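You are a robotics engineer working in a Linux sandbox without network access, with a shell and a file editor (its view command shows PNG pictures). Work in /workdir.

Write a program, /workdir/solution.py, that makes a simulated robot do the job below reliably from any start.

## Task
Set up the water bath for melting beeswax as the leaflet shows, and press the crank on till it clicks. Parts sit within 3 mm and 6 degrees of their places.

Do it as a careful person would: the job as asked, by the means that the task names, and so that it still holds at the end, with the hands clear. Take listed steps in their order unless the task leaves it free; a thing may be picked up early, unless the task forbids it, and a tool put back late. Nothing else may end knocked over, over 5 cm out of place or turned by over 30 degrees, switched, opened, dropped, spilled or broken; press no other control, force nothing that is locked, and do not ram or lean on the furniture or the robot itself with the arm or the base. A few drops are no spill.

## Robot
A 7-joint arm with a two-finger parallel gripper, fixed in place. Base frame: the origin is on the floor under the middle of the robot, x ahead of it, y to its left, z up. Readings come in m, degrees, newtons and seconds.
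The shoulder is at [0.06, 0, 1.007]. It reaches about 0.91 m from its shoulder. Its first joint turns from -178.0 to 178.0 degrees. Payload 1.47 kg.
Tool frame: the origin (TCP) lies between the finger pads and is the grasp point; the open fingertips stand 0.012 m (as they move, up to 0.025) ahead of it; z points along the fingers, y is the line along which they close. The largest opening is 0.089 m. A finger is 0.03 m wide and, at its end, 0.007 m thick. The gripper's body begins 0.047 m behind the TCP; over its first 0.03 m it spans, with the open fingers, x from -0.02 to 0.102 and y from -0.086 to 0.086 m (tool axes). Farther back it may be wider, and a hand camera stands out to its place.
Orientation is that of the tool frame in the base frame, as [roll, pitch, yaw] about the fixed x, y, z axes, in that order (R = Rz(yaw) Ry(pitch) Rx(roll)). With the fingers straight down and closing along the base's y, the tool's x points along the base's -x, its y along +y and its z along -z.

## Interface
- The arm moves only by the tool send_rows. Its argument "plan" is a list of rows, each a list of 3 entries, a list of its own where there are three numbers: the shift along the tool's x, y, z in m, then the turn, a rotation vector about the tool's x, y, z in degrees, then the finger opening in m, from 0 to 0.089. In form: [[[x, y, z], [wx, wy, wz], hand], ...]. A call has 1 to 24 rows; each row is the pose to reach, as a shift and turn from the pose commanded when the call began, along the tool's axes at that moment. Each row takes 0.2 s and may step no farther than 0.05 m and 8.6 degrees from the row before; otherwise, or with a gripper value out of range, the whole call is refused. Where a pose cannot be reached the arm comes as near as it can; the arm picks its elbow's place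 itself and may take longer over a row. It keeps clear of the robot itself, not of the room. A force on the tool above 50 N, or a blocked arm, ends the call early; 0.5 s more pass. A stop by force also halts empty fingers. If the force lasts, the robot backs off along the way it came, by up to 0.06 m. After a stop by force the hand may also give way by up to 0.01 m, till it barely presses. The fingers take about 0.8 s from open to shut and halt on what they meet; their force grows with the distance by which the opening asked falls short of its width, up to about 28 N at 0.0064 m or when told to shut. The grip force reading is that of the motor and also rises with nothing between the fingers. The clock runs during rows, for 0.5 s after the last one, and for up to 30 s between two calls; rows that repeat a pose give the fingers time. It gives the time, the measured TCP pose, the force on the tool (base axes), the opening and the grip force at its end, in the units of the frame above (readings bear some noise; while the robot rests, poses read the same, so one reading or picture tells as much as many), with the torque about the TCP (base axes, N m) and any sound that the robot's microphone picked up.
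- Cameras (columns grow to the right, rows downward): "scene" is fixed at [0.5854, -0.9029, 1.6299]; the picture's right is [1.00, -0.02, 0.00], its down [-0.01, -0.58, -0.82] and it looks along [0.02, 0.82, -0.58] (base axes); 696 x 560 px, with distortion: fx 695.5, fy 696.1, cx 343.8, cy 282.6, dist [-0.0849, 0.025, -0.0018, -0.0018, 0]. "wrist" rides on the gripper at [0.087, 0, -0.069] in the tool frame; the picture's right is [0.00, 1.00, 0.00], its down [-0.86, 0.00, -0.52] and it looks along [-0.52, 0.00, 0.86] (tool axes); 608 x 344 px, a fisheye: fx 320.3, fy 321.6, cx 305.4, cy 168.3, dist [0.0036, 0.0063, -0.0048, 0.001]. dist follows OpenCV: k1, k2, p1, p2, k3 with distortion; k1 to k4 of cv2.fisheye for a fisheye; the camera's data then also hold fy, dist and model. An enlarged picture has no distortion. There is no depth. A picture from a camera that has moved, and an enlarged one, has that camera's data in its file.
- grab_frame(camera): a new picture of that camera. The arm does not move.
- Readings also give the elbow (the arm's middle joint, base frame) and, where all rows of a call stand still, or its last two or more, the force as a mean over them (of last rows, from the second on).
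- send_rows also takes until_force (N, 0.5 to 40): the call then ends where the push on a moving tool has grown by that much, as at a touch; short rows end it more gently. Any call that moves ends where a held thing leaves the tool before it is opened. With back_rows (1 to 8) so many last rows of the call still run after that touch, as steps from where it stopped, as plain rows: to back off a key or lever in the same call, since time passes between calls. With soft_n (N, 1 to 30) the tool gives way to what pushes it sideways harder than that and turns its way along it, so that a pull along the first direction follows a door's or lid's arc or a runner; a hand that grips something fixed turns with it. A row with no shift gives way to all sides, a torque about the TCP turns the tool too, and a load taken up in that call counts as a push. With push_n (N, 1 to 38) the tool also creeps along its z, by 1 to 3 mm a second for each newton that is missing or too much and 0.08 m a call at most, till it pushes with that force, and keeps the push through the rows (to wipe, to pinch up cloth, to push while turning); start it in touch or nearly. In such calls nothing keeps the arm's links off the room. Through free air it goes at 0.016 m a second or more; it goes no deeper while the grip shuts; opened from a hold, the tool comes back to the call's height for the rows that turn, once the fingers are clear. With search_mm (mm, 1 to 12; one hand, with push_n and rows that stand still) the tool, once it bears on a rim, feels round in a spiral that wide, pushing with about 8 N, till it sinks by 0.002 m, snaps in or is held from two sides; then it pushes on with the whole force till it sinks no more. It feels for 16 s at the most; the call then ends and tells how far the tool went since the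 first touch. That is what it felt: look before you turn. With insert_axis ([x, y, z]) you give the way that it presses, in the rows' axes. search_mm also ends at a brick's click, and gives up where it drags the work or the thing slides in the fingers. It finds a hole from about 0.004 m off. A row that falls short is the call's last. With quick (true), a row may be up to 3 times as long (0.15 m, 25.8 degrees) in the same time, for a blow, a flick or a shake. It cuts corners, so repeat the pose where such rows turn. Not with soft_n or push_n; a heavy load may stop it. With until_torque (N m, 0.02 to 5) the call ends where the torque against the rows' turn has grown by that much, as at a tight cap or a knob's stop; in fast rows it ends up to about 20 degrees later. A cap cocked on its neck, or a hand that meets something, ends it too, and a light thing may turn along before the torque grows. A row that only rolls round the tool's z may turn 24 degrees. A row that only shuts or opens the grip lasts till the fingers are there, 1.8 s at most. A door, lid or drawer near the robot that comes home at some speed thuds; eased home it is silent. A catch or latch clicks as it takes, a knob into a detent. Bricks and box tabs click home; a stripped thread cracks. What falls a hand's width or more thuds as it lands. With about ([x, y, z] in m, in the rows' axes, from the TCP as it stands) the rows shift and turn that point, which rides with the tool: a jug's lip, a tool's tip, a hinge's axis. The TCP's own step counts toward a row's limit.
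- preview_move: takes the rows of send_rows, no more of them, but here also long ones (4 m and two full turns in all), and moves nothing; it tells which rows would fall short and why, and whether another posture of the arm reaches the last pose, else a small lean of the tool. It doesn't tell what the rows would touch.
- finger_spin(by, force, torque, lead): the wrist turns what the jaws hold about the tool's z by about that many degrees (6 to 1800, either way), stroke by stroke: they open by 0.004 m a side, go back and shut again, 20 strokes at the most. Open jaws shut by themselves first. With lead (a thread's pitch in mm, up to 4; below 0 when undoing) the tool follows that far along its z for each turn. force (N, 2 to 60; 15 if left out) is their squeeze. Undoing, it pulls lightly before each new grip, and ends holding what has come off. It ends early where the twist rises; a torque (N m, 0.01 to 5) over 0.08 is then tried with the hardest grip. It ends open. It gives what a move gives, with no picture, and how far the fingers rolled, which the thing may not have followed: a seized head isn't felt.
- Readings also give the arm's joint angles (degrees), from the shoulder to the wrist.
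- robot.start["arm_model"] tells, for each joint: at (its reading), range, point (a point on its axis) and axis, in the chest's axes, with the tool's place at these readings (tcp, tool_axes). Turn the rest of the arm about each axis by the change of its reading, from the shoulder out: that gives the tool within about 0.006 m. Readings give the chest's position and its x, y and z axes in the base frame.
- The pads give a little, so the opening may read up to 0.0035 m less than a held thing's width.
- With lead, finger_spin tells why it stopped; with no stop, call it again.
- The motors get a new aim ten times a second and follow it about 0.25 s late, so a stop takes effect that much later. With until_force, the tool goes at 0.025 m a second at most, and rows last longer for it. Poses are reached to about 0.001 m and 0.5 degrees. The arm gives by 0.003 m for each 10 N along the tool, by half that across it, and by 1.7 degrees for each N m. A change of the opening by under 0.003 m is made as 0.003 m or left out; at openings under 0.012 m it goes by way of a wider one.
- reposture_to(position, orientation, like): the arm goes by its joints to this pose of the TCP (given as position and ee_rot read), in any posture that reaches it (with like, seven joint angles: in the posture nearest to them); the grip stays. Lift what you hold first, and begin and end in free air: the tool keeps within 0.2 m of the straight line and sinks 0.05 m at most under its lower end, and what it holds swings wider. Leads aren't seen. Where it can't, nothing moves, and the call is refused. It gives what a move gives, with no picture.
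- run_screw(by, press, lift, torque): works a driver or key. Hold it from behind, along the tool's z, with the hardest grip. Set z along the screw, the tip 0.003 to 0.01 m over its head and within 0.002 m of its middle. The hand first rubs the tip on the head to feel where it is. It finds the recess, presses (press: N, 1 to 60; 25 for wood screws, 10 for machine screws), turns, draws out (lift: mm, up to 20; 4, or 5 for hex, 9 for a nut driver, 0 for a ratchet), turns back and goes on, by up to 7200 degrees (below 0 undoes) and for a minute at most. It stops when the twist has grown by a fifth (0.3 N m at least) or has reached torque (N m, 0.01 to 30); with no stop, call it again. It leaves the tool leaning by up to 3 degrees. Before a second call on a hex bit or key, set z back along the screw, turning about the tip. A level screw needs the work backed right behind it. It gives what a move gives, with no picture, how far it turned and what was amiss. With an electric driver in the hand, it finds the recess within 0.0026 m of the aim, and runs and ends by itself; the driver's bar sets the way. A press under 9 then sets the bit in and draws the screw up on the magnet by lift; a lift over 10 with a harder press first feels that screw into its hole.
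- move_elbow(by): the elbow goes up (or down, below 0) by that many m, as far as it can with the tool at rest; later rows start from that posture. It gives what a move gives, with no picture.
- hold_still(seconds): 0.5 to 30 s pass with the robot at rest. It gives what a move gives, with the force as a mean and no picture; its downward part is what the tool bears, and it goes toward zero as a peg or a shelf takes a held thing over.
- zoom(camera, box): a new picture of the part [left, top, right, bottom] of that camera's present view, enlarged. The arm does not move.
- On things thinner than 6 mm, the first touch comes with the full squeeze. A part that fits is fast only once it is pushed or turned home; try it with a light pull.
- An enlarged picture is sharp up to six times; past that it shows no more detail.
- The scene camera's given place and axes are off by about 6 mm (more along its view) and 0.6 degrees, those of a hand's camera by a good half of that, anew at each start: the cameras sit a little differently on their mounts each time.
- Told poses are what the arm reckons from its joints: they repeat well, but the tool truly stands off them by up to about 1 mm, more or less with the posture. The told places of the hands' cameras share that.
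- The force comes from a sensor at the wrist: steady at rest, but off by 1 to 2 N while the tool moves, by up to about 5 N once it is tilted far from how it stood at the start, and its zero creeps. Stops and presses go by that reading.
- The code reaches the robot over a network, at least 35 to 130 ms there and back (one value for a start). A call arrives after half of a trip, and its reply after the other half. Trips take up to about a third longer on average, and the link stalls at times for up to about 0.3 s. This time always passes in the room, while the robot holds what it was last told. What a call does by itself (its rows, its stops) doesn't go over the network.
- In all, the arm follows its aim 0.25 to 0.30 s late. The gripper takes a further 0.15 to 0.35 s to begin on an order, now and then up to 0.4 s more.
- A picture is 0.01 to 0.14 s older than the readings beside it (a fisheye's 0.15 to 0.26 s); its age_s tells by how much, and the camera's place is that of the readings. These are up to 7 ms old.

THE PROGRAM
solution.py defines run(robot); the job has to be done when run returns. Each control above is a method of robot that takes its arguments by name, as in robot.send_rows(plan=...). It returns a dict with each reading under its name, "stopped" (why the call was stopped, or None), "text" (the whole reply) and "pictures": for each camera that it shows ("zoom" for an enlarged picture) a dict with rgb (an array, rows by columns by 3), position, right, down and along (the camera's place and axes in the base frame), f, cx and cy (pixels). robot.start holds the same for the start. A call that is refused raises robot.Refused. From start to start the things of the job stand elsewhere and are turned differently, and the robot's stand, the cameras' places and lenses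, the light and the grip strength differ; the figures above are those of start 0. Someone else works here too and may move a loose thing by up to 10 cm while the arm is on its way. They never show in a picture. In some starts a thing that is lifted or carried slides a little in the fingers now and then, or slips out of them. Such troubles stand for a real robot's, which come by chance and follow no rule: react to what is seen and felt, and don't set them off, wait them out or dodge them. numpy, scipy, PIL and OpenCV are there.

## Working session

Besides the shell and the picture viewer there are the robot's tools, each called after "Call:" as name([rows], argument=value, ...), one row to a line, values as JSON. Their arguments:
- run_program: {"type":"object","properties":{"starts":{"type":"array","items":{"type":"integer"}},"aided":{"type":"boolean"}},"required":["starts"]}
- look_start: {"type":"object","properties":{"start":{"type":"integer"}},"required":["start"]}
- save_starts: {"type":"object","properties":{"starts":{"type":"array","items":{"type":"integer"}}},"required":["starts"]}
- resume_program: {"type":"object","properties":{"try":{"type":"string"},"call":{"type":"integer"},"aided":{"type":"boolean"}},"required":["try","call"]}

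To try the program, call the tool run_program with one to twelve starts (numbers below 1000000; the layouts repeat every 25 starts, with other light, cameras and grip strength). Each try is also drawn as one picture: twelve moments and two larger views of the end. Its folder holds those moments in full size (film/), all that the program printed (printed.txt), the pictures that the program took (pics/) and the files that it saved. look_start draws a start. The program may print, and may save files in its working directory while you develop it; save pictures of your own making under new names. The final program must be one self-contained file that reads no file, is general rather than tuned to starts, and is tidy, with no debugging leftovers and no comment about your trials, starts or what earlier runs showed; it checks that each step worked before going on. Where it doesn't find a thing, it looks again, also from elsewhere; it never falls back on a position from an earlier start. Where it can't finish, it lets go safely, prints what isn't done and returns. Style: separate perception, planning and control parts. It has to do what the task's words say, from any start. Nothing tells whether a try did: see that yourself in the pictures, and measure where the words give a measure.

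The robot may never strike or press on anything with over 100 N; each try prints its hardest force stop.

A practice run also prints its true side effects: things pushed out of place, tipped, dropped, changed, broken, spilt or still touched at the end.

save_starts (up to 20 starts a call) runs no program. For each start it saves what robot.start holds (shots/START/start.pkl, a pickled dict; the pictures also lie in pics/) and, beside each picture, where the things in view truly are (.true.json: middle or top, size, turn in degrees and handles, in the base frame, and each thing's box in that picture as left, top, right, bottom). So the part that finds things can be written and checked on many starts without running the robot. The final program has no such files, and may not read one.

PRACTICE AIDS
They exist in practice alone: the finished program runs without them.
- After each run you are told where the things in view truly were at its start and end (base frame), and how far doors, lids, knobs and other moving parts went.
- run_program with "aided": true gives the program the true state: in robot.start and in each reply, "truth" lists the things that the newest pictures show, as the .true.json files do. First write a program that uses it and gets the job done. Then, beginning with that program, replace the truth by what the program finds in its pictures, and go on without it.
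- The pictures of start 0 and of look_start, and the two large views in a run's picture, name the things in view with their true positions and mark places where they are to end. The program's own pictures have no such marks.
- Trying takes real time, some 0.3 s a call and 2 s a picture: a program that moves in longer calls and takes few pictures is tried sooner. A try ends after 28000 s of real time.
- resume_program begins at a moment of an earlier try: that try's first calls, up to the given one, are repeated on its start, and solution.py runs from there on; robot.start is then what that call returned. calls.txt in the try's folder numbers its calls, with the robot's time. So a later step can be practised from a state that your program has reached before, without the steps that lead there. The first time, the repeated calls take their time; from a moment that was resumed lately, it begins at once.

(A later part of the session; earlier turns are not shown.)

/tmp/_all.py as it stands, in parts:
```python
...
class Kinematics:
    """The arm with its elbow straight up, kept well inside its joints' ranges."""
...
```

```bash
cd /workdir && cat src/k_job.py dev/logger.py dev/rec.py
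```

```text
# ======================================================================
# Control: the job
# ======================================================================

TOUCH = 3.5         # newtons
ATTEMPTS = 8
SEATED = (0.0028, 5.0)  # how far (m, degrees) a part may be off its place


class Handler:
    """Takes parts and puts them down, by sight and touch."""

    def __init__(self, arm, pilot, observer, planner, world):
        self.arm, self.pilot, self.observer, self.planner, self.world = arm, pilot, observer, planner, world
        self.plan = None

    def grasp(self, name, plan):
        """Shuts the fingers on a part; returns the part's pose."""
        arm, world = self.arm, self.world
        arm.opening, before = opening_round(plan.width), world[name].pose
        self.pilot.travel(backed(plan.pose @ plan.grip, APPROACH))
        if not self.observer.confirm(name):
            raise Trouble("it isn't where it was")
        world.set_down(world[name])
        self.plan = plan = plan._replace(pose=world[name].pose @ inverse(before) @ plan.pose)
        if not self.planner.can_take(name, plan, 0.0):
            raise Trouble("it lies otherwise than it seemed")
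        tool = plan.pose @ plan.grip
        arm.follow([backed(tool, 0.035)], 0.015)
        arm.follow([backed(tool, 0.012)], 0.005, until_force=TOUCH) and arm.follow([tool], 0.003, until_force=TOUCH)
        if pose_gap(arm.tool, tool)[0] > 0.003:
            self.draw_back()
            raise Trouble("the fingers met something on their way to it")
        arm.set_opening(0.0)
        if not self.grips():
            arm.set_opening(opening_round(plan.width))
            self.draw_back()
            raise Trouble("the fingers missed it")
        return plan.pose

    def take(self, name, plan):
        pose = self.grasp(name, plan)
        self.world.add(self.world[name].moved(inverse(self.arm.tool) @ pose, held=True))
        self.arm.follow([shifted(self.arm.aim, plan.rise * Z)], 0.01)
        if not self.holds():
            raise Trouble("it isn't in the hand")

    def grips(self):
        return -0.0045 < self.arm.width - self.plan.width < 0.003

    def holds(self):
        return self.grips() and self.observer.confirm(self.world.load.name)

    def hover(self, goal, height, names):
        """Carries the load over the goal and looks at it and at the named things; returns the views."""
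        world = self.world
        self.pilot.travel(shifted(goal @ inverse(world.load.pose), height * Z))
        centre = carry(shifted(goal, (height - LIFT) * Z), world.load.shape.centre * [1, 1, 0.5]) + 0.5 * LIFT * Z
        views = self.observer.glance(centre, max(world.load.shape.radius, 0.05) + 0.035)
        if not (self.grips() and world.track(world.load.name, views)):
            raise Trouble("it isn't in the hand")
        if names:
            if not world.track(world.landmark, views):
                self.observer.search(world.landmark, self.observer.look_round())
            else:
                world.match_load(names, views)

    def line_up(self):
        """Brings the load over its place in the bath till the pictures show it there; returns that place."""
        world, name = self.world, self.world.load.name
        target = self.planner.seat_target(name)
        names = [other for other in world.installed if other in (world.landmark, SEATS[name].parent, "paddle")]
        goal = self.planner.best_goal(world.load, self.plan.width, target)
        for _ in range(4):
            if goal is None:
                break
            self.hover(goal, target.depth + LIFT, names)
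            goal = world.nearest_goal(name, goal)
            distance, angle = pose_gap(shifted(goal, (target.depth + LIFT) * Z), self.arm.tool @ world.load.pose)
            if not self.planner.can_leave(name, goal @ inverse(world.load.pose), self.plan.width, target.depth, 0.0):
                goal = self.planner.best_goal(world.load, self.plan.width, self.planner.seat_target(name))
            elif distance < 0.003 and angle < 2.5:
                return goal
        raise Trouble("it can't be put in with this grip")

    def lower(self, tool, depth, entry=np.zeros(3)):
        """Lowers the load, slowly where it enters (shifted by entry) and where it lands, till it touches.

        Returns how far above the given tool pose that was."""
        legs = [(depth + 0.015, entry, 0.01), (depth + 0.004, entry, 0.005), (depth - 0.005, entry, 0.0015),
                (0.003, 0.0, 0.004), (-0.004, 0.0, 0.001)]
        for height, shift, step in legs:
            if step == 0.001 or 0.003 <= height < self.arm.aim[2, 3] - tool[2, 3] - 0.002:
                if not self.arm.follow([shifted(tool, shift + height * Z)], step, until_force=TOUCH):
                    break
        return self.arm.tool[2, 3] - tool[2, 3]

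    def insert(self):
        """Puts the load into its place in the bath and lets go of it."""
        arm, world, name = self.arm, self.world, self.world.load.name
        depth = SEATS[name].depth * MM
        for _ in range(3):
            goal = self.line_up()
            tool = goal @ inverse(world.load.pose)
            shaft = carry(world["paddle"].pose, 0.11 * Z) if name == "lid" else goal[:3, 3]
            height = self.lower(tool, depth, (shaft - goal[:3, 3]) * [1, 1, 0])
            if name == "crank" and height < depth - 0.004:
                self.press(22.0)
                return self.release()
            if height < 0.003:
                return self.release()
            arm.follow([shifted(arm.aim, (depth + LIFT - height) * Z)], 0.008)
        raise Trouble("it doesn't go in")

    def press(self, force):
        """Presses straight down from a touch, up to the force, and eases off again."""
        start = self.arm.aim
        self.arm.follow([shifted(start, -0.022 * Z)], 0.001, until_force=force)
        self.arm.rest()

    def park(self, target):
        """Puts the load down on the board."""
        goal = self.planner.best_goal(self.world.load, self.plan.width, target)
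        if goal is None:
            raise Trouble("there is no place to put it down")
        self.hover(goal, LIFT, [])
        self.lower(goal @ inverse(self.world.load.pose), 0.0)
        self.release()

    def release(self):
        load = self.world.load
        self.world.add(load.moved(self.arm.tool @ load.pose))
        self.let_go(load.name)

    def let_go(self, name):
        self.arm.set_opening(opening_to_release(self.plan.width))
        self.draw_back()
        if not self.observer.confirm(name):
            raise Trouble("it didn't stay where it was put")

    def draw_back(self):
        self.arm.follow([backed(self.arm.aim, APPROACH)], 0.01)


class Job:
    """Goes through the leaflet's steps, checks each and tries again where one goes wrong."""

    def __init__(self, robot):
        kinematics = Kinematics(robot.start)
        self.arm, self.world = Arm(robot), World()
        self.planner = Planner(kinematics, self.world)
        self.pilot = Pilot(self.arm, self.planner.router, self.world)
        self.observer = Observer(self.arm, Eyes(self.arm, kinematics), self.pilot, self.world)
        self.handler = Handler(self.arm, self.pilot, self.observer, self.planner, self.world)

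    def persist(self, step, name):
        """Repeats a step that concerns the named part till it reports that it is done."""
        trouble = None
        for _ in range(ATTEMPTS):
            try:
                if trouble:
                    self.recover(name)
                    trouble = None
                if step(name):
                    return
            except Trouble as error:
                trouble = error
        raise trouble or Trouble("it doesn't come right")

    def recover(self, name):
        """Empties the hand and finds the part again."""
        world, handler = self.world, self.handler
        if world.load is not None and handler.holds():
            handler.park(self.planner.return_target(handler.plan, name))
        else:
            if world.load is not None:
                world.add(world.load.moved(self.arm.tool @ world.load.pose))
            if name not in world.bodies or not self.observer.confirm(name):
                self.observer.search(name, self.observer.look_round())

    def is_seated(self, name):
        distance, angle = self.world.misfit(name)
        if name == "crank":
            return np.linalg.norm((self.world[name].pose - self.world.seat(name))[:3, 3]) < 0.012
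        return distance < SEATED[0] and angle < SEATED[1]

    def install(self, name):
        if self.is_seated(name):
            self.world.installed.append(name)
            return True
        self.observer.check_table()
        plan, direct = self.planner.next_move(name)
        if plan is None:
            raise Trouble("there is no way to grip it")
        self.handler.take(name, plan)
        if direct:
            self.handler.insert()
        else:
            self.handler.park(Target(plan.goal[None], 0.0, 0.0))
        return False

    def press_crank(self, name):
        """Presses on the hub with shut fingertips unless the crank has clicked already."""
        if self.arm.clicks:
            return True
        tool = self.planner.crank_press()
        if tool is None:
            raise Trouble("the hub can't be reached")
        self.arm.opening = 0.0
        self.pilot.travel(shifted(tool, LIFT * Z))
        self.handler.lower(tool, 0.0)
        self.handler.press(36.0)
        self.arm.follow([shifted(tool, LIFT * Z)], 0.01)
        self.observer.confirm(name)
        return False

    def crank_angle(self):
        """Degrees from the direction of the thermometer's socket to that of the crank."""
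        return wrap(heading(self.world["crank"].pose[:3, 0]) - heading(self.world["cover"].pose[:3, 0]))

    def swing_crank_aside(self, name):
        angle = self.crank_angle()
        if abs(angle) > 60:
            return True
        sides = sorted((80, -80), key=lambda side: abs(side - angle))
        self.turn_crank([side - angle for side in sides])
        return False

    def point_crank(self, name):
        angle = self.crank_angle()
        if abs(angle) < 3:
            return True
        self.turn_crank([-angle])
        return False

    def turn_crank(self, choices):
        plan = next(filter(None, map(self.planner.crank_turn, choices)), None)
        if plan is None:
            raise Trouble("the crank can't be turned")
        pose, world = levelled(self.handler.grasp("crank", plan)), self.world
        degrees = wrap(heading(plan.goal[:3, 0]) - heading(pose[:3, 0]))
        self.arm.follow(spun(pose, np.linspace(0, degrees, 25)[1:]) @ inverse(pose) @ self.arm.aim, 0.01, 5.0)
        turned = wrap(heading(self.arm.tool[:3, 1]) - heading((pose @ plan.grip)[:3, 1]))
        for name in ("crank", "paddle"):
            world[name].pose = spun(world[name].pose, turned)
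        self.handler.let_go("crank")

    def steps(self):
        steps = [(f"putting in the {name}", self.install, name) for name in SEATS]
        steps[-1:-1] = [("pressing the crank till it clicks", self.press_crank, "crank"),
                        ("swinging the crank aside", self.swing_crank_aside, "crank")]
        return steps + [("pointing the crank as the leaflet shows", self.point_crank, "crank")]

    def run(self):
        todo = self.steps()
        try:
            self.observer.survey()
            while todo:
                self.persist(*todo[0][1:])
                todo.pop(0)
        except Trouble as trouble:
            print(f"Stopped, as {trouble}. Not done: {'; '.join(step[0] for step in todo)}.")
        self.pilot.rise()


def run(robot):
    Job(robot).run()
import pickle, time, traceback
_LOG=open('log.txt','w'); _N=[0]; _REC=[]; _JOB=[None]; _TRUTH={}
_NAMES={'warmer stand':'stand','unlit tea light':'tealight','oblong water pan':'pan','red pan cover':'cover','melting beaker':'beaker','stirring paddle':'paddle','beaker lid':'lid','dial thermometer':'thermometer','stirring crank':'crank','thermometer holder':'holder'}
def _log(*a): print(*a,file=_LOG,flush=True)
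def _r(x,n=1): return np.round(np.asarray(x,float),n).tolist()
class _Spy:
    def __init__(s,robot): s._robot=robot; s.start=robot.start; s.Refused=robot.Refused
    def __getattr__(s,name):
        f=getattr(s._robot,name)
        def g(**k):
            _N[0]+=1
            r=f(**k)
            if r.get('truth'):
                t=r['truth']; t=t['things'] if isinstance(t,dict) else t
                _TRUTH.update({_NAMES.get(x['name']):x for x in t})
            if name not in('zoom','preview_move'):
                extra=[l for l in r['text'].split('\n') if l.split(':')[0] not in('t','position','ee_rot','ft_force','moment','gripper_width','gripper_force','joint angles','elbow','chest position','chest axes','mean force',"joints allow a turn about the tool's z of")]
                if name!='hold_still' or extra: _log(f"  #{_N[0]} {name[:4]} t{r['t']:.0f} n{len(k.get('plan',[]))}",{a:b for a,b in k.items() if a not in('plan','position','orientation','like')} or '',_r(np.array(r['position'])*1000),'F',_r(r['ft_force']),'w',_r(r['gripper_width']*1000),'q',[int(q) for q in r['joint angles']],'|'.join(extra).replace('the force on the tool changed by as much as was asked; the commanded pose now lies on the row\'s line, as far along as the tool got','TOUCH')[:300])
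            return r
        return g
def _state(w): return dict(bodies={n:(b.pose.copy(),b.held) for n,b in w.bodies.items()},table=w.table,installed=list(w.installed))
def _viewrec(v): return dict({k:x for k,x in v.__dict__.items() if k not in('rgb','hand','_levels','_oriented','camera')},camera=v.camera.name,error=v.camera.error.copy(),beige=v.camera.beige)
def _patch(cls,name,after=None,before=None):
    f=getattr(cls,name)
    def g(s,*a,**k):
        t0=time.process_time(); c=before(s,*a,**k) if before else None
        r=f(s,*a,**k)
        if after: after(s,r,c,time.process_time()-t0,*a,**k)
        return r
    setattr(cls,name,g)
def _look(s,r,c,dt,*a,**k):
    if r is not None: r.call=_N[0]
_patch(Eyes,'look',_look)
def _err(b,tool):
    if b.name not in _TRUTH: return ''
    return 'vs truth '+str(_r((carry(b.placed(tool),b.shape.centre)-_TRUTH[b.name]['centre'])*1000))+f" tilt {tilt(b.placed(tool)):.1f}/{_TRUTH[b.name]['tilt']}"
def _delta(old,new): return f"d{_r((new[:3,3]-old[:3,3])*1000)} r{_r(np.degrees(rotation_vector(new[:3,:3]@old[:3,:3].T)))}"
def _track(s,r,c,dt,name,views):
    _REC.append(dict(kind='track',name=name,before=c,after=_state(s),views=[_viewrec(v) for v in views],ok=r))
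    _log(f"[{len(_REC)-1}] track {name}{'(held)' if s[name].held else ''} {r}",_delta(c['bodies'][name][0],s[name].pose),'agree',[_r(agreement(s[name],[v],s.others(name)),2) for v in views],_err(s[name],views[0].tool),f'{dt:.1f}s')
_patch(World,'track',_track,lambda s,*a,**k:_state(s))
def _match(s,r,c,dt,names,views):
    _REC.append(dict(kind='match',name=s.load.name,names=list(names),before=c,after=_state(s),views=[_viewrec(v) for v in views]))
    _log(f"[{len(_REC)-1}] match",*[n+' '+_delta(c['bodies'][n][0],s[n].pose)+' '+str([_r(agreement(s[n],[v],s.others(n)),2) for v in views]) for n in [s.load.name,*names]],'slip',[_r(v.slip[:3]*1000) for v in views])
_patch(World,'match_load',_match,lambda s,*a,**k:_state(s))
def _find(s,r,c,dt,name,views,*a,**k):
    _REC.append(dict(kind='find',name=name,args=(a,k),before=c,views=[_viewrec(v) for v in views],ok=r is not None))
    if r is None or a or k: _log(f"[{len(_REC)-1}] find {name}",len(views),None if r is None else (_r(r.centre*1000),_r(tilt(r.pose)),_r(agreement(r,views,s.others(name)),2)),f'{dt:.1f}s')
_patch(World,'find',_find,lambda s,*a,**k:_state(s))
def _moved(s,r,c,dt,name,views):
    if r:
        _REC.append(dict(kind='moved',name=name,before=_state(s),views=[_viewrec(v) for v in views])); _log(f"[{len(_REC)-1}] seems moved {name}")
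_patch(World,'seems_moved',_moved)
def _transfer(s,r,c,dt,name):
    r,direct=r if isinstance(name,str) else (r,'turn %.0f'%name)
    _REC.append(dict(kind='plan',name=name,before=_state(s.world),views=[],plan=r and tuple(r)))
    _log(f"[{len(_REC)-1}] plan {name} direct={direct}",None if r is None else f"lean {lean_of(r.pose@r.grip):.0f}/{lean_of(r.goal@r.grip):.0f} w{r.width*1000:.0f} cost {r.cost:.1f} grip {_r(r.grip[:3,3]*1000)}",f'{dt:.1f}s')
_patch(Planner,'next_move',_transfer); _patch(Planner,'crank_turn',_transfer)
def _lower(s,r,c,dt,*a,**k): _log('lowered to',_r(r*1000))
_patch(Handler,'lower',_lower)
def _send(s,r,c,dt,poses,**k):
    if r and not k.get('quiet'): _log('      lag',_r((s.tool[:3,3]-poses[-1][:3,3])*1000),_r(pose_gap(s.tool,poses[-1])[1],2))
_patch(Arm,'send',_send)
def _rest(s,r,c,dt,*a): _log('      rest',_r((s.tool[:3,3]-c[:3,3])*1000),_r(pose_gap(s.tool,c)[1],2),'F',_r(s.reading['ft_force']))
_patch(Arm,'rest',_rest,lambda s,*a:s.aim.copy())
def _installed(s,r,c,dt,step,name):
    w=s.world; _log(f"== {step.__name__} {name} done at call {_N[0]}; misfit",_r(np.array(w.misfit(name))*[1000,1]))
    e=s.observer.eyes
    _REC.append(dict(kind='done',name=name,call=_N[0],before=_state(w),views=[],cams={c.name:(c.error,c.beige) for c in(e.wrist,e.scene)}))
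_patch(Job,'persist',_installed)
_patch(Job,'__init__',lambda s,*a:_JOB.__setitem__(0,s))
def _trouble(s,*a): Exception.__init__(s,*a); _log('!! Trouble',*a)
Trouble.__init__=_trouble
_run=run
def run(robot):
    t0=time.time()
    try: _run(_Spy(robot))
    except Exception: _log(traceback.format_exc()); print(traceback.format_exc()[-300:])
    finally:
        _log('real %.0f cpu %.0f calls %d'%(time.time()-t0,time.process_time(),_N[0]))
        pickle.dump(dict(rec=_REC,start=robot.start),open('rec.pkl','wb'))
exec(open('/workdir/dev/lib.py').read())
import types
class Run:
    def __init__(s,d):
        s.d='/workdir/runs/'+d; D=pickle.load(open(s.d+'/rec.pkl','rb')); s.rec=D['rec']; s.start=st=D['start']
        s.eyes=types.SimpleNamespace(wrist=Camera('wrist',st['pictures']['wrist'],doubt(0.004,0.4),doubt(0.0003,0.03)),scene=Camera('scene',st['pictures']['scene'],doubt(0.008,0.7),doubt(0.001,0.01)))
        s.kin=Kinematics(st)
    def rgb(s,call): return np.ascontiguousarray(cv2.imread(f'{s.d}/pics/{call:03d}_zoom.png')[...,::-1])
    def views(s,i):
        out=[]
        for e in s.rec[i]['views']:
            v=View.__new__(View); v.__dict__.update({k:x for k,x in e.items() if k not in('error','beige')}); v.camera=getattr(s.eyes,e['camera']); v.camera.error=e['error']; v.camera.beige=e['beige']
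            v.rgb=s.rgb(e['call']); v._levels={}; v._oriented=None; v.hand=[hand_body(v.opening)]+[CAMERA_BODY]*(e['camera']!='wrist'); out.append(v)
        return out
    def world(s,i,key='before'):
        st=s.rec[i].get(key) or s.rec[i]['before']; w=World(); w.table=st['table']; w.installed=list(st['installed'])
        for n,(p,h) in st['bodies'].items():
            if n in SHAPES: w.add(Body(n,SHAPES[n],p.copy(),h))
        return w
    def ims(s,i,key='after',names=None):
        w=s.world(i,key); n=s.rec[i]['name']
        names=names or [n]+list(s.rec[i].get('names',[]))
        return [overlay(v,[w[k] for k in names if k in w.bodies],list(w.bodies.values())) for v in s.views(i)]
if __name__=='__main__':
    ims=[]
    for a in sys.argv[1:]:
        d,ii=a.split(':'); R=Run(d)
        for i in ii.split(','): ims+=R.ims(int(i))
    mont(ims,min(4,len(ims)),'/workdir/pics/a.png',400 if len(ims)>2 else 600)
```

```bash
cd /workdir && cat dev/lib.py | head -60; ls runs/011_start0/pics | tr '\n' ' ' | cut -c1-1500; echo; head -30 runs/011_start0/calls.txt; wc -l runs/011_start0/calls.txt
```

```text
import sys,pickle,glob,time
src=''.join(open(f).read() for f in sorted(glob.glob('/workdir/src/*.py')))
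open('/tmp/_all.py','w').write(src)
exec(compile(src,'/tmp/_all.py','exec'))
np.set_printoptions(precision=4,suppress=True,linewidth=160)
def overlay(view,bodies,scene,zoom=1.0,gamma=0.7,reach=0.0015):
    im=(255*(view.rgb/255.)**gamma).astype(np.uint8)
    im=cv2.resize(im,None,fx=zoom,fy=zoom,interpolation=cv2.INTER_CUBIC if zoom>1 else cv2.INTER_AREA)
    for b in bodies:
        for t in traces_of(b,[view],scene,reach):
            o,tr=t.match(0.0005)
            for p,w in zip(t.pixels,tr/t.weight):
                cv2.circle(im,tuple(np.rint(((p+0.5)*zoom-0.5)*8).astype(int)),9,(0,255,0) if w>0.4 else (255,0,255),-1,cv2.LINE_AA,3)
    return im
def mont(ims,cols,path,size=None):
    if size: ims=[cv2.resize(i,None,fx=size/max(i.shape[:2]),fy=size/max(i.shape[:2]),interpolation=cv2.INTER_AREA) for i in ims]
    h=max(i.shape[0] for i in ims); w=max(i.shape[1] for i in ims)
    rows=-(-len(ims)//cols); M=np.zeros((rows*h,cols*w,3),np.uint8)
    for k,i in enumerate(ims): M[(k//cols)*h:(k//cols)*h+i.shape[0],(k%cols)*w:(k%cols)*w+i.shape[1]]=i
    cv2.imwrite(path,M[...,::-1])
NAMES={'warmer stand':'stand','unlit tea light':'tealight','oblong water pan':'pan','red pan cover':'cover','melting beaker':'beaker','stirring paddle':'paddle','beaker lid':'lid','dial thermometer':'thermometer','stirring crank':'crank','holder':'holder','thermometer holder':'holder','beige prep board':'board','water bath leaflet':'leaflet'}
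000_scene.json 000_scene.png 000_wrist.json 000_wrist.png 001_zoom.json 001_zoom.png 006_zoom.json 006_zoom.png 007_zoom.json 007_zoom.png 008_zoom.json 008_zoom.png 009_zoom.json 009_zoom.png 013_zoom.json 013_zoom.png 017_zoom.json 017_zoom.png 018_zoom.json 018_zoom.png 019_zoom.json 019_zoom.png 022_zoom.json 022_zoom.png 026_zoom.json 026_zoom.png 030_zoom.json 030_zoom.png 031_zoom.json 031_zoom.png 032_zoom.json 032_zoom.png 034_zoom.json 034_zoom.png 035_zoom.json 035_zoom.png 039_zoom.json 039_zoom.png 040_zoom.json 040_zoom.png 048_zoom.json 048_zoom.png 049_zoom.json 049_zoom.png 053_zoom.json 053_zoom.png 054_zoom.json 054_zoom.png 064_zoom.json 064_zoom.png 065_zoom.json 065_zoom.png 066_zoom.json 066_zoom.png 067_zoom.json 067_zoom.png 068_zoom.json 068_zoom.png 072_zoom.json 072_zoom.png 073_zoom.json 073_zoom.png 081_zoom.json 081_zoom.png 082_zoom.json 082_zoom.png 086_zoom.json 086_zoom.png 087_zoom.json 087_zoom.png 098_zoom.json 098_zoom.png 099_zoom.json 099_zoom.png 100_zoom.json 100_zoom.png 101_zoom.json 101_zoom.png 102_zoom.json 102_zoom.png 106_zoom.json 106_zoom.png 107_zoom.json 107_zoom.png 115_zoom.json 115_zoom.png 116_zoom.json 116_zoom.png 119_zoom.json 119_zoom.png 120_zoom.json 120_zoom.png 123_zoom.json 123_zoom.png 124_zoom.json 124_zoom.png 125_zoom.json 125_zoom.png 126_zoom.json 126_zoom.png 127_zoom.json 127_zoom.png 128_zoom.json 128_zoom.png 129_zoom.json 129_zoom.png 132_zoom.json 132_zoom.png 133_zoom.json 133_zoom.png 143_zoom.js

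1 0.3 s zoom
2 5.9 s reposture_to
3 9.2 s send_rows
4 10.4 s hold_still
5 10.4 s zoom
6 10.5 s zoom
7 10.6 s zoom
8 10.7 s zoom
9 14.0 s send_rows
10 15.2 s hold_still
11 15.2 s zoom
12 18.1 s send_rows
13 19.3 s hold_still
14 19.4 s zoom
15 19.4 s zoom
16 19.5 s zoom
17 23.0 s send_rows
18 24.2 s hold_still
19 24.2 s zoom
20 27.9 s send_rows
21 29.1 s hold_still
22 29.1 s zoom
23 32.1 s send_rows
24 33.3 s hold_still
25 33.3 s zoom
26 33.4 s zoom
27 57.1 s zoom
28 57.2 s zoom
29 57.2 s zoom
30 61.1 s send_rows
217 runs/011_start0/calls.txt
```

```bash
cd /workdir && grep -v '^   \|^  #' runs/011_start3/log.txt | cut -c1-200 | head -60
```

```text
[10] plan tealight direct=True lean 0/0 w38 cost 1.3 grip [0.0, -0.0, 32.6] 0.7s
[11] track tealight True d[0.2, -0.5, 0.3] r[-0.0, -0.1, 0.0] agree [0.89, 0.78] vs truth [-0.6, 0.4, 0.5] tilt 0.1/0 0.1s
[12] track tealight(held) True d[0.1, -0.0, -0.5] r[-1.0, -0.1, -0.0] agree [0.82, 0.63] vs truth [0.1, 0.1, 0.2] tilt 0.9/0 0.1s
[13] track tealight(held) True d[-0.1, -0.4, -0.2] r[0.9, -0.6, 0.0] agree [0.84, 0.7] vs truth [0.2, 1.0, 1.1] tilt 1.3/1 0.1s
[14] track stand True d[0.1, -0.3, 0.2] r[0.1, 0.0, -0.0] agree [0.77, 0.84] vs truth [-0.5, 0.2, -0.0] tilt 0.1/0 0.4s
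[15] match tealight d[-0.1, -0.0, 0.1] r[0.1, -0.1, 0.0] [0.84, 0.71] stand d[-0.0, -0.0, -0.1] r[0.1, -0.0, -0.0] [0.78, 0.85] slip [[-0.0, -0.0, -0.0], [-0.1, 0.1, -0.5]]
lowered to 1.8
[16] track tealight True d[0.3, 0.2, -0.6] r[-0.3, -0.2, -0.0] agree [0.87, 0.78] vs truth [-0.1, 0.3, 0.5] tilt 0.4/0 0.2s
== install tealight done at call 55; misfit [1.2, 0.4]
[18] plan pan direct=True lean 0/0 w3 cost 0.0 grip [0.0, 46.5, 60.5] 0.7s
[19] track pan True d[0.4, 0.0, -0.3] r[0.0, -0.1, -0.1] agree [0.7, 0.71] vs truth [-0.4, 0.5, -0.6] tilt 0.1/0 0.3s
[20] track pan(held) True d[-0.3, 0.2, 0.5] r[0.3, -0.1, 0.1] agree [0.75, 0.74] vs truth [-0.4, 0.5, -0.5] tilt 0.5/1 0.3s
[21] track pan(held) True d[0.2, -1.3, 0.4] r[1.2, 0.2, 0.1] agree [0.85, 0.7] vs truth [-0.8, 1.5, -0.4] tilt 1.1/0 0.3s
[22] track stand True d[-0.1, 0.3, -0.1] r[0.0, 0.0, 0.0] agree [0.62, 0.87] vs truth [-0.6, 0.5, -0.2] tilt 0.2/0 0.3s
[23] match pan d[-0.2, 0.1, 0.1] r[-0.2, 0.0, 0.0] [0.86, 0.72] stand d[-0.2, -0.1, -0.1] r[0.0, -0.0, -0.0] [0.61, 0.87] slip [[-0.0, 0.1, 0.0], [-0.3, 0.1, -0.0]]
lowered to 1.1
[24] track pan True d[0.0, 0.1, -1.0] r[0.1, 0.5, 0.0] agree [0.72, 0.76] vs truth [-0.2, 1.0, -1.1] tilt 0.3/0 0.3s
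== install pan done at call 84; misfit [0.9, 0.4]
[26] plan cover direct=True lean 38/38 w18 cost 4.5 grip [54.1, -5.0, 41.4] 1.9s
[27] track cover True d[-0.2, -0.1, 0.2] r[-0.0, -0.0, 0.1] agree [0.77, 0.77] vs truth [-0.3, 1.5, 0.4] tilt 0.1/0 0.2s
!! Trouble the fingers missed it
[28] track cover False d[0.0, 0.0, 0.0] r[0.0, 0.0, 0.0] agree [0.08, 0.04] vs truth [71.7, 63.5, 0.2] tilt 0.0/0 0.2s
[29] find cover 4 ([775.9, -72.1, 766.0], 0.8, 0.68) 1.0s
[30] plan cover direct=True lean 22/22 w13 cost 1.3 grip [-58.8, 0.0, 43.3] 0.5s
[31] track cover True d[-0.2, -0.5, 0.6] r[-0.1, 0.0, -0.4] agree [0.72, 0.67] vs truth [-0.3, 0.4, 0.9] tilt 0.1/0 0.3s
!! Trouble the fingers missed it
[32] track cover True d[-0.4, -0.0, 0.7] r[-0.1, -0.0, -0.2] agree [0.73, 0.67] vs truth [0.3, 0.4, 0.9] tilt 0.1/0 0.3s
[33] plan cover direct=True lean 23/22 w13 cost 1.3 grip [-58.8, 0.0, 43.3] 0.5s
[34] track cover True d[0.0, 0.0, -0.0] r[-0.0, -0.0, 0.0] agree [0.73, 0.68] vs truth [0.3, 0.4, 0.9] tilt 0.2/0 0.3s
!! Trouble the fingers missed it
[35] track cover True d[0.5, -0.4, 0.3] r[-0.1, -0.0, 0.2] agree [0.71, 0.67] vs truth [-0.2, 1.1, 0.5] tilt 0.1/0 0.3s
[36] plan cover direct=True lean 23/22 w13 cost 1.3 grip [-58.8, 0.0, 43.3] 0.5s
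[37] track cover True d[-0.0, -0.2, 0.2] r[-0.0, 0.0, -0.1] agree [0.73, 0.67] vs truth [-0.3, 0.9, 0.7] tilt 0.1/0 0.3s
!! Trouble the fingers missed it
[38] track cover True d[-0.0, -0.1, 0.7] r[-0.1, -0.1, -0.1] agree [0.71, 0.67] vs truth [-0.3, 0.8, 0.9] tilt 0.1/0 0.3s
[39] plan cover direct=True lean 23/22 w13 cost 1.3 grip [-58.8, 0.0, 43.3] 0.5s
[40] track cover True d[0.0, -0.0, -0.0] r[-0.1, 0.0, 0.0] agree [0.7, 0.67] vs truth [-0.3, 0.8, 0.9] tilt 0.2/0 0.3s
!! Trouble the fingers missed it
[41] track cover True d[0.0, 0.3, 0.6] r[-0.1, 0.0, 0.2] agree [0.73, 0.66] vs truth [-0.2, 1.1, 0.9] tilt 0.1/0 0.3s
[42] plan cover direct=True lean 23/22 w13 cost 1.3 grip [-58.8, 0.0, 43.3] 0.5s
[43] track cover True d[0.1, -0.3, 0.1] r[-0.1, -0.0, -0.0] agree [0.7, 0.65] vs truth [-0.1, 0.8, 1.0] tilt 0.2/0 0.3s
!! Trouble the fingers missed it
[44] track cover True d[0.0, 0.3, 0.5] r[-0.1, -0.1, -0.0] agree [0.71, 0.67] vs truth [-0.1, 1.1, 0.7] tilt 0.1/0 0.2s
[45] plan cover direct=True lean 23/22 w13 cost 1.3 grip [-58.8, 0.0, 43.3] 0.5s
[46] track cover True d[-0.2, -0.0, 0.1] r[-0.0, -0.0, 0.1] agree [0.73, 0.65] vs truth [-0.3, 1.1, 0.9] tilt 0.1/0 0.3s
!! Trouble the fingers missed it
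[47] track cover True d[0.4, 0.2, 0.3] r[-0.0, 0.1, 0.1] agree [0.73, 0.67] vs truth [0.1, 1.3, 0.6] tilt 0.1/0 0.2s
[48] plan cover direct=True lean 22/22 w13 cost 1.3 grip [-58.8, 0.0, 43.3] 0.4s
[49] track cover True d[-0.1, -0.3, 0.3] r[-0.1, -0.1, -0.1] agree [0.73, 0.68] vs truth [-0.0, 1.1, 0.9] tilt 0.1/0 0.2s
!! Trouble the fingers missed it
real 547 cpu 55 calls 215
```

```bash
cd /workdir && grep -n -B12 -A1 'missed it' runs/011_start3/log.txt | cut -c1-200 | head -50; grep -n -B8 -A1 'missed it' runs/011_start0/log.txt | cut -c1-200 | head -24; ls runs/011_start0/pics | tail -5; cat runs/011_start0/pics/006_zoom.json | head -c 600
```

```text
103-  #92 send t134 n1  [863.3, -55.0, 819.4] F [-0.1, 0.3, 0.0] w 30.0 q [-12, 60, 11, 64, 17, 22, -40] 
104-      lag [-0.4, 1.2, -0.0] 0.35
105-  #93 send t136 n7 {'until_force': 3.5} [876.6, -51.1, 801.1] F [0.0, 0.2, 0.1] w 30.0 q [-11, 65, 10, 57, 16, 24, -39] 
106-      lag [-0.4, 0.9, -0.1] 0.35
107-  #94 send t138 n7 {'until_force': 3.5} [883.6, -49.8, 792.1] F [-0.1, 0.3, 0.0] w 30.0 q [-10, 69, 10, 52, 16, 25, -39] 
108-      lag [-0.4, 0.1, 0.4] 0.35
109-  #95 send t140 n2  [883.6, -49.8, 792.1] F [0.0, 0.3, 0.1] w 0.0 q [-10, 69, 10, 52, 16, 25, -39] 
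110-      lag [-0.4, 0.1, 0.4] 0.35
111-  #96 send t141 n2  [883.6, -49.7, 792.1] F [0.0, 0.3, 0.0] w 30.0 q [-10, 69, 10, 52, 16, 25, -39] 
112-      lag [-0.4, 0.2, 0.4] 0.35
113-  #97 send t144 n8  [855.2, -58.3, 830.7] F [0.1, 0.2, -0.4] w 30.0 q [-13, 56, 12, 68, 17, 21, -41] 
114-      lag [0.3, 0.6, -0.6] 0.35
115:!! Trouble the fingers missed it
116-      rest [0.4, 0.5, -0.6] 0.35 F [0.1, 0.1, -0.1]
--
125-  #113 send t154 n2  [809.1, -102.7, 826.1] F [-0.4, 0.3, 0.1] w 24.9 q [12, 58, -29, 63, 14, 44, 32] 
126-      lag [-0.6, 0.0, 0.2] 0.12
127-  #114 send t156 n7 {'until_force': 3.5} [815.9, -108.2, 805.0] F [0.1, 0.1, 0.1] w 24.9 q [10, 62, -28, 60, 14, 43, 32] 
128-      lag [-0.4, 0.4, 0.4] 0.12
129-  #115 send t158 n7 {'until_force': 3.5} [818.9, -111.0, 793.3] F [-0.1, 0.3, 0.5] w 24.9 q [9, 64, -27, 58, 14, 43, 32] 
130-      lag [-0.8, 0.6, -0.2] 0.12
131-  #116 send t160 n2  [819.2, -112.1, 793.8] F [-0.1, 0.0, 1.2] w 18.0 q [9, 64, -27, 58, 14, 43, 32] 
132-      lag [-0.5, -0.5, 0.3] 0.06
133-  #117 send t161 n2  [819.2, -111.0, 793.8] F [0.0, 0.2, 0.3] w 25.2 q [9, 64, -27, 58, 14, 43, 32] 
134-      lag [-0.5, 0.6, 0.3] 0.06
135-  #118 send t163 n8  [805.2, -98.7, 840.5] F [0.0, 0.1, 0.1] w 25.2 q [12, 56, -29, 65, 13, 44, 32] 
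136-      lag [-0.2, 0.2, 0.8] 0.1
137:!! Trouble the fingers missed it
138-      rest [-0.1, 0.1, 0.5] 0.06 F [0.2, 0.0, 0.1]
--
145-  #129 send t169 n2  [809.2, -102.6, 825.6] F [0.3, 0.4, 0.4] w 25.2 q [12, 58, -29, 63, 13, 43, 33] 
146-      lag [0.0, 0.2, -0.3] 0.26
147-  #130 send t171 n7 {'until_force': 3.5} [815.3, -109.3, 803.8] F [0.0, 0.0, 0.1] w 25.2 q [10, 62, -28, 60, 14, 43, 33] 
148-      lag [-0.5, -0.7, -0.8] 0.26
149-  #131 send t173 n7 {'until_force': 3.5} [819.0, -111.9, 793.6] F [0.1, 0.2, 0.3] w 25.2 q [9, 64, -27, 58, 14, 43, 33] 
150-      lag [-0.2, -0.2, 0.1] 0.25
151-  #132 send t175 n2  [818.9, -112.0, 793.3] F [0.0, 0.8, 0.4] w 18.0 q [9, 64, -27, 58, 14, 43, 33] 
152-      lag [-0.3, -0.3, -0.2] 0.2
153-  #133 send t176 n2  [818.9, -111.9, 793.3] F [0.1, 0.3, 0.3] w 25.2 q [9, 64, -27, 58, 14, 43, 33] 
154-      lag [-0.3, -0.2, -0.2] 0.2
155-  #134 send t178 n8  [804.8, -98.7, 840.1] F [0.3, 0.1, 0.3] w 25.2 q [12, 56, -29, 65, 13, 44, 33] 
156-      lag [-0.1, 0.3, 0.4] 0.07
157:!! Trouble the fingers missed it
158-      rest [-0.1, -0.1, -0.0] 0.12 F [0.2, 0.0, 0.3]
--
165-  #145 send t185 n2  [808.9, -103.6, 826.2] F [0.0, 0.1, 0.4] w 25.2 q [11, 58, -28, 63, 13, 43, 32] 
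166-      lag [-0.8, -0.3, 0.3] 0.26
167-  #146 send t187 n7 {'until_force': 3.5} [815.9, -109.8, 804.5] F [0.2, 0.1, 0.4] w 25.2 q [9, 62, -27, 60, 13, 43, 32] 
168-      lag [-0.4, -0.6, -0.1] 0.26
169-  #147 send t188 n7 {'until_force': 3.5} [820.1, -112.5, 794.0] F [-0.1, 0.2, 0.2] w 25.2 q [8, 64, -27, 57, 13, 43, 32] 
132-  #117 send t159 n7 {'until_force': 3.5} [866.5, 123.2, 793.7] F [0.5, -0.7, -0.2] w 24.8 q [-9, 73, 31, 50, -5, 32, -45] 
133-      lag [-0.4, 0.2, 0.5] 0.14
134-  #118 send t160 n2  [866.5, 123.2, 794.0] F [0.9, -0.6, -0.2] w 18.0 q [-9, 73, 31, 50, -5, 32, -45] 
135-      lag [-0.4, 0.2, 0.8] 0.15
136-  #119 send t162 n2  [866.4, 123.0, 792.9] F [0.3, -0.9, -0.5] w 25.2 q [-9, 73, 31, 50, -5, 32, -45] 
137-      lag [-0.5, 0.0, -0.3] 0.15
138-  #120 send t164 n8  [844.2, 103.2, 833.4] F [0.5, -0.5, -0.8] w 25.2 q [-16, 62, 33, 65, -4, 29, -46] 
139-      lag [-0.2, 0.8, 0.5] 0.26
140:!! Trouble the fingers missed it
141-      rest [-0.2, -0.4, 0.3] 0.25 F [0.3, -0.6, -0.5]
--
152-  #133 send t174 n7 {'until_force': 3.5} [866.9, 122.7, 793.4] F [0.3, -0.6, -0.5] w 25.2 q [-9, 73, 31, 49, -4, 33, -46] 
153-      lag [0.3, -0.4, 0.2] 0.26
154-  #134 send t175 n2  [866.9, 122.8, 793.3] F [0.5, -0.4, -0.6] w 18.0 q [-9, 73, 31, 49, -4, 33, -46] 
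155-      lag [0.3, -0.3, 0.1] 0.26
156-  #135 send t176 n2  [867.0, 122.8, 793.3] F [0.3, -0.7, -0.4] w 25.2 q [-9, 73, 31, 49, -4, 33, -46] 
157-      lag [0.4, -0.3, 0.1] 0.26
158-  #136 send t179 n8  [844.5, 102.1, 833.5] F [0.6, -0.5, -0.4] w 25.2 q [-16, 62, 33, 64, -3, 30, -46] 
159-      lag [0.3, -0.4, 0.6] 0.26
160:!! Trouble the fingers missed it
161-      rest [-0.1, -0.1, -0.1] 0.26 F [0.2, -0.8, -0.4]
--
172-  #149 send t188 n7 {'until_force': 3.5} [867.1, 122.8, 793.9] F [0.3, -0.5, -0.5] w 25.2 q [-9, 73, 31, 49, -4, 33, -46] 
173-      lag [-0.1, -0.0, 0.7] 0.35
234_zoom.png
237_zoom.json
237_zoom.png
238_zoom.json
238_zoom.png
{"position": [0.6379, -0.0558, 1.089], "right": [-0.7519, -0.6472, -0.1258], "down": [-0.6412, 0.7622, -0.0887], "along": [0.1533, 0.014, -0.9881], "f": 487.6, "cx": 310.5, "cy": 346.2, "age_s": 0.235}
```

```bash
cd /workdir && python3 - <<'P'
import re
s=open('dev/rec.py').read()
s=s.replace("        s.kin=Kinematics(st)\n","        s.kin=Kinematics(st)\n        calls=[int(l.split()[0]) for l in open(s.d+'/calls.txt') if l.strip().endswith('zoom')]; s.files=dict(zip(calls,sorted(glob.glob(s.d+'/pics/*_zoom.png'),key=lambda f:int(f.split('/')[-1].split('_')[0]))))\n")
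s=s.replace("cv2.imread(f'{s.d}/pics/{call:03d}_zoom.png')","cv2.imread(s.files[call])")
open('dev/rec.py','w').write(s)
P
grep -v '^   \|^  #' runs/011_start0/log.txt | cut -c1-160 | sed -n 14,30p; grep -h -A3 'plan .* w[0-9]' runs/011_start*/log.txt | grep plan | cut -c1-80 | head -0; for s in 1 2 5 6; do awk '/plan/{print $3,$6} /send/ && / n2 /{print "    ",$0}' runs/011_start$s/log.txt | sed 's/\[[^]]*\]//g' | cut -c1-70 | awk '/^[a-z]/{printf "\n%s",$0;next}{for(i=1;i<=NF;i++) if($i=="w") printf " %s",$(i+1)}'; done; python3 dev/rec.py 011_start0:28,29 011_start3:31
```

```text
[22] track pan(held) True d[-0.2, -1.1, 1.9] r[0.9, -0.2, -0.1] agree [0.77, 0.67] vs truth [-0.8, 0.1, -1.2] tilt 1.2/1 0.3s
[23] track pan(held) True d[0.1, -0.2, -0.2] r[0.3, 0.0, -0.0] agree [0.74, 0.71] vs truth [0.3, 0.5, -1.0] tilt 0.3/0 0.3s
[24] track stand True d[0.1, -0.2, -0.0] r[0.1, 0.0, 0.1] agree [0.55, 0.74] vs truth [-0.1, 0.4, -0.0] tilt 0.1/0 0.3s
[25] match pan d[0.0, -0.4, 0.0] r[-0.1, 0.1, 0.1] [0.77, 0.71] stand d[-0.4, -0.1, -0.1] r[0.0, 0.0, -0.1] [0.55, 0.74] slip [[-0.3, 0.1, 0.0], [-0.5, 0.3, 0.4
lowered to 0.0
[26] track pan True d[0.6, 0.3, -0.6] r[-0.2, -0.0, -0.0] agree [0.63, 0.81] vs truth [0.4, 0.7, -1.9] tilt 0.3/0 0.3s
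== install pan done at call 83; misfit [0.8, 0.4]
[28] plan cover direct=True lean 15/15 w26 cost 4.5 grip [-57.0, 5.4, 41.6] 2.0s
[29] track cover True d[0.3, -0.1, 0.4] r[-0.0, -0.1, -0.0] agree [0.84, 0.78] vs truth [0.4, 0.0, 0.7] tilt 0.1/0 0.3s
[30] track cover(held) True d[-0.0, 0.9, -0.8] r[0.0, 0.1, 0.2] agree [0.69, 0.83] vs truth [0.2, -0.3, 0.5] tilt 0.2/0 0.3s
!! Trouble the arm stopped on its way (stopped in row 6: the held thing left the tool; the commanded pose is now the measured one)
[31] track cover False d[0.0, 0.0, 0.0] r[0.0, 0.0, 0.0] agree [0.21, 0.16] vs truth [-45.5, 45.9, 133.8] tilt 0.3/0 0.3s
[32] find cover 4 ([827.5, 87.1, 766.6], 0.3, 0.67) 1.0s
[33] plan cover direct=True lean 38/38 w13 cost 2.3 grip [-53.1, -0.0, 43.0] 0.4s
[34] track cover True d[0.2, 0.1, 0.3] r[0.0, -0.1, 0.1] agree [0.64, 0.75] vs truth [-0.3, 0.2, 0.5] tilt 0.1/0 0.3s
!! Trouble the fingers missed it
[35] track cover True d[-0.1, -0.1, 0.5] r[-0.0, -0.1, 0.1] agree [0.64, 0.75] vs truth [0.5, 0.1, 0.7] tilt 0.1/0 0.2s

tealight 0/0 37.2 37.2 37.2 46.0
pan 0/0 2.9 2.9 14.1
cover 15/15 24.9 14.1 14.1 14.1 21.1
beaker 8/8 65.6 53.2
beaker 9/8 66.0 8.4 66.4
beaker 9/8 66.4 66.4 53.9 62.0
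beaker 7/8 66.0 66.0 53.2 53.2 62.5
beaker 7/8 66.4 52.4 52.4 52.4 52.4 61.6
beaker 7/8 65.6 52.8 62.5
beaker 8/8 66.4 53.2 53.2 61.6
beaker 7/8 65.6 65.6 53.9 53.7
tealight 0/0 50.2 37.2 37.2 37.2 46.0
pan 8/8 2.7 2.7 14.1
cover 45/45 28.1 28.1 28.1 34.6
beaker 8/7 66.5 52.8 52.8 61.9
paddle 15/15 19.8 8.0 16.7
lid 15/15 55.5 65.0
crank 27/38 58.1 58.1 58.1 67.3 0.0 0.0 0.0 0.0 0.0 0.0 0.0 0.0
tealight 0/0 49.9 37.8 37.8 37.8 46.4
pan 0/0 2.9 14.1
cover 0/0
cover 0/0
cover 0/0
cover 0/0
cover 0/0 38.1
cover 0/0 38.1
cover 0/0 38.1
cover 0/0 38.1 38.1
tealight 0/0 49.9 36.8 36.8 46.1
pan 0/0 2.9 14.1
cover 45/45 30.1 17.9 17.9 17.9 26.4
beaker 8/8 66.4 52.5 62.1
paddle 8/8 8.0 8.0 15.7
lid 8/8 68.8 56.3 65.6
crank 22/22 33.6 21.6 21.6 21.6 30.4 0.0 0.0 0.0 0.0 0.0 0.0 0.0 0.0
```

View /workdir/pics/a.png

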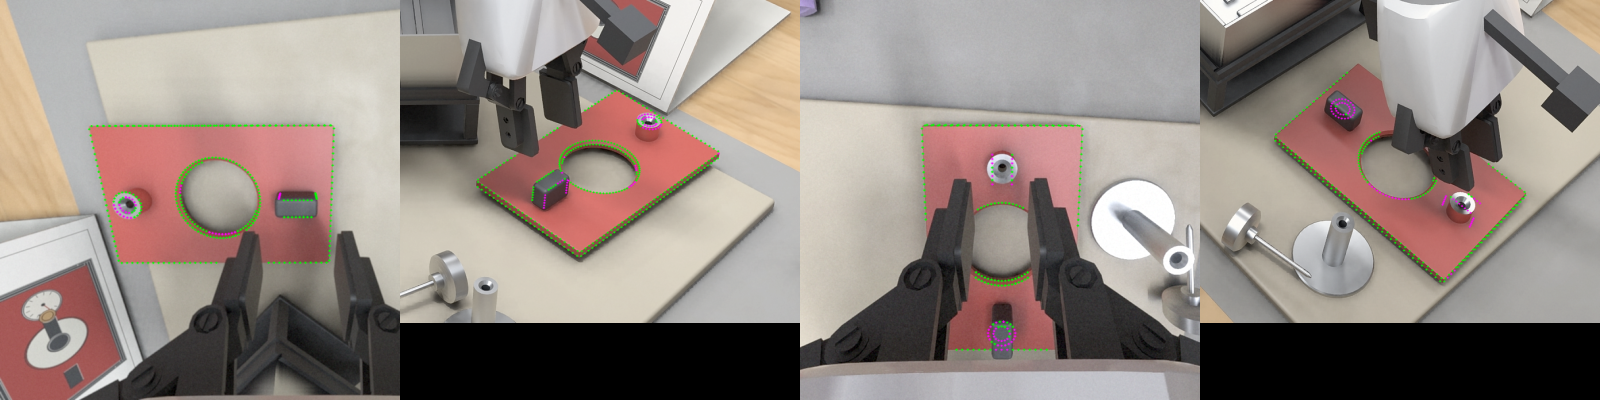

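```bash
cd /workdir && grep '^  #' runs/011_start5/log.txt | sed 's/F \[[^]]*\]//' | cut -c1-150 | awk 'NR<=12 || (NR>28 && NR<46)'; cat runs/011_start0/printed.txt | head
```

```text
  #2 repo t6 n0  [386.0, -265.5, 1100.5]  w 89.0 q [-34, -11, -3, 106, 0, 84, 0] 
  #3 send t9 n13  [362.5, -471.8, 982.7]  w 89.0 q [-49, 2, 0, 120, -45, 39, 92] 
  #9 send t14 n13  [421.6, -566.1, 985.8]  w 89.0 q [-84, 26, 25, 92, 23, 43, -45] 
  #12 send t18 n11  [421.4, -307.1, 989.9]  w 89.0 q [-86, -14, 34, 131, 45, 50, -111] 
  #17 send t23 n14  [322.1, -344.5, 1006.2]  w 89.0 q [-108, -22, 45, 128, 29, 63, -25] 
  #20 send t28 n12  [367.3, -27.6, 999.6]  w 89.0 q [-79, -85, 56, 137, 40, 91, 43] 
  #24 send t32 n13  [424.8, -121.5, 985.2]  w 89.0 q [-73, -48, 39, 153, 66, 59, -59] 
  #31 send t62 n10  [355.7, -239.3, 833.8]  w 49.9 q [-122, -28, 83, 143, 39, 47, -23] 
  #35 send t64 n2  [356.8, -239.9, 819.0]  w 49.9 q [-126, -27, 88, 143, 40, 44, -23] 
  #36 send t66 n7 {'until_force': 3.5} [357.0, -240.0, 795.8]  w 49.9 q [-133, -26, 97, 144, 42, 40, -24] 
  #37 send t68 n7 {'until_force': 3.5} [356.8, -240.8, 783.6]  w 49.9 q [-137, -26, 102, 144, 44, 38, -26] 
  #38 send t70 n2  [356.8, -240.8, 783.7]  w 37.8 q [-137, -26, 102, 144, 44, 38, -26] 
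  #76 send t113 n5 {'until_force': 3.5} [515.6, -365.7, 872.5]  w 2.9 q [-172, -44, 118, 93, 42, 67, -80] 
  #77 send t115 n9 {'until_force': 3.5} [515.7, -365.6, 864.1]  w 2.9 q [-172, -45, 118, 94, 43, 66, -81] 
  #78 send t116 n1 {'until_force': 3.5} [515.8, -365.9, 862.2]  w 2.9 q [-172, -45, 118, 94, 43, 66, -81] 
  #79 send t118 n10 {'until_force': 3.5} [515.1, -365.5, 858.7]  w 2.9 q [-172, -46, 118, 94, 43, 66, -81] stopped in row 8: TOUCH
  #80 send t120 n2  [515.3, -365.6, 858.8]  w 14.1 q [-172, -46, 118, 94, 43, 66, -81] 
  #81 send t122 n8  [515.3, -365.9, 908.7]  w 14.1 q [-171, -43, 115, 91, 40, 72, -79] 
  #88 send t126 n6  [535.0, -405.1, 903.3]  w 38.1 q [-175, -69, 91, 76, 69, 92, -82] out of reach, approached as far as the arm can: row 3 (row 3: jo
  #95 send t130 n5  [536.2, -405.6, 901.4]  w 38.1 q [-175, -69, 92, 76, 69, 92, -82] out of reach, approached as far as the arm can: row 1 (row 1: jo
  #102 send t133 n5  [536.3, -405.3, 900.5]  w 38.1 q [-175, -69, 92, 76, 69, 92, -82] out of reach, approached as far as the arm can: row 1 (row 1: j
  #109 send t136 n5  [537.6, -407.6, 893.2]  w 38.1 q [-175, -72, 90, 77, 72, 92, -82] out of reach, approached as far as the arm can: row 2 (row 2: j
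  #116 send t140 n2  [538.3, -408.3, 892.3]  w 38.1 q [-175, -72, 90, 76, 72, 92, -82] out of reach, approached as far as the arm can: row 1 (row 1: j
  #123 send t143 n2  [538.3, -408.2, 891.1]  w 38.1 q [-175, -72, 90, 77, 72, 92, -82] out of reach, approached as far as the arm can: row 1 (row 1: j
  #130 send t146 n2  [539.7, -408.4, 890.0]  w 38.1 q [-175, -72, 90, 76, 72, 92, -82] out of reach, approached as far as the arm can: row 1 (row 1: j
  #137 send t150 n2  [539.8, -408.3, 888.9]  w 38.1 q [-175, -72, 90, 76, 72, 92, -82] out of reach, approached as far as the arm can: row 1 (row 1: j
  #138 send t150 n2  [540.7, -407.3, 896.8]  w 38.1 q [-175, -70, 92, 76, 70, 91, -81] out of reach, approached as far as the arm can: row 1 (row 1: j
Stopped, as the fingers missed it. Not done: putting in the cover; putting in the beaker; putting in the paddle; putting in the lid; putting in the crank; pressing the crank till it clicks; swinging the crank aside; putting in the thermometer; pointing the crank as the leaflet shows.
```

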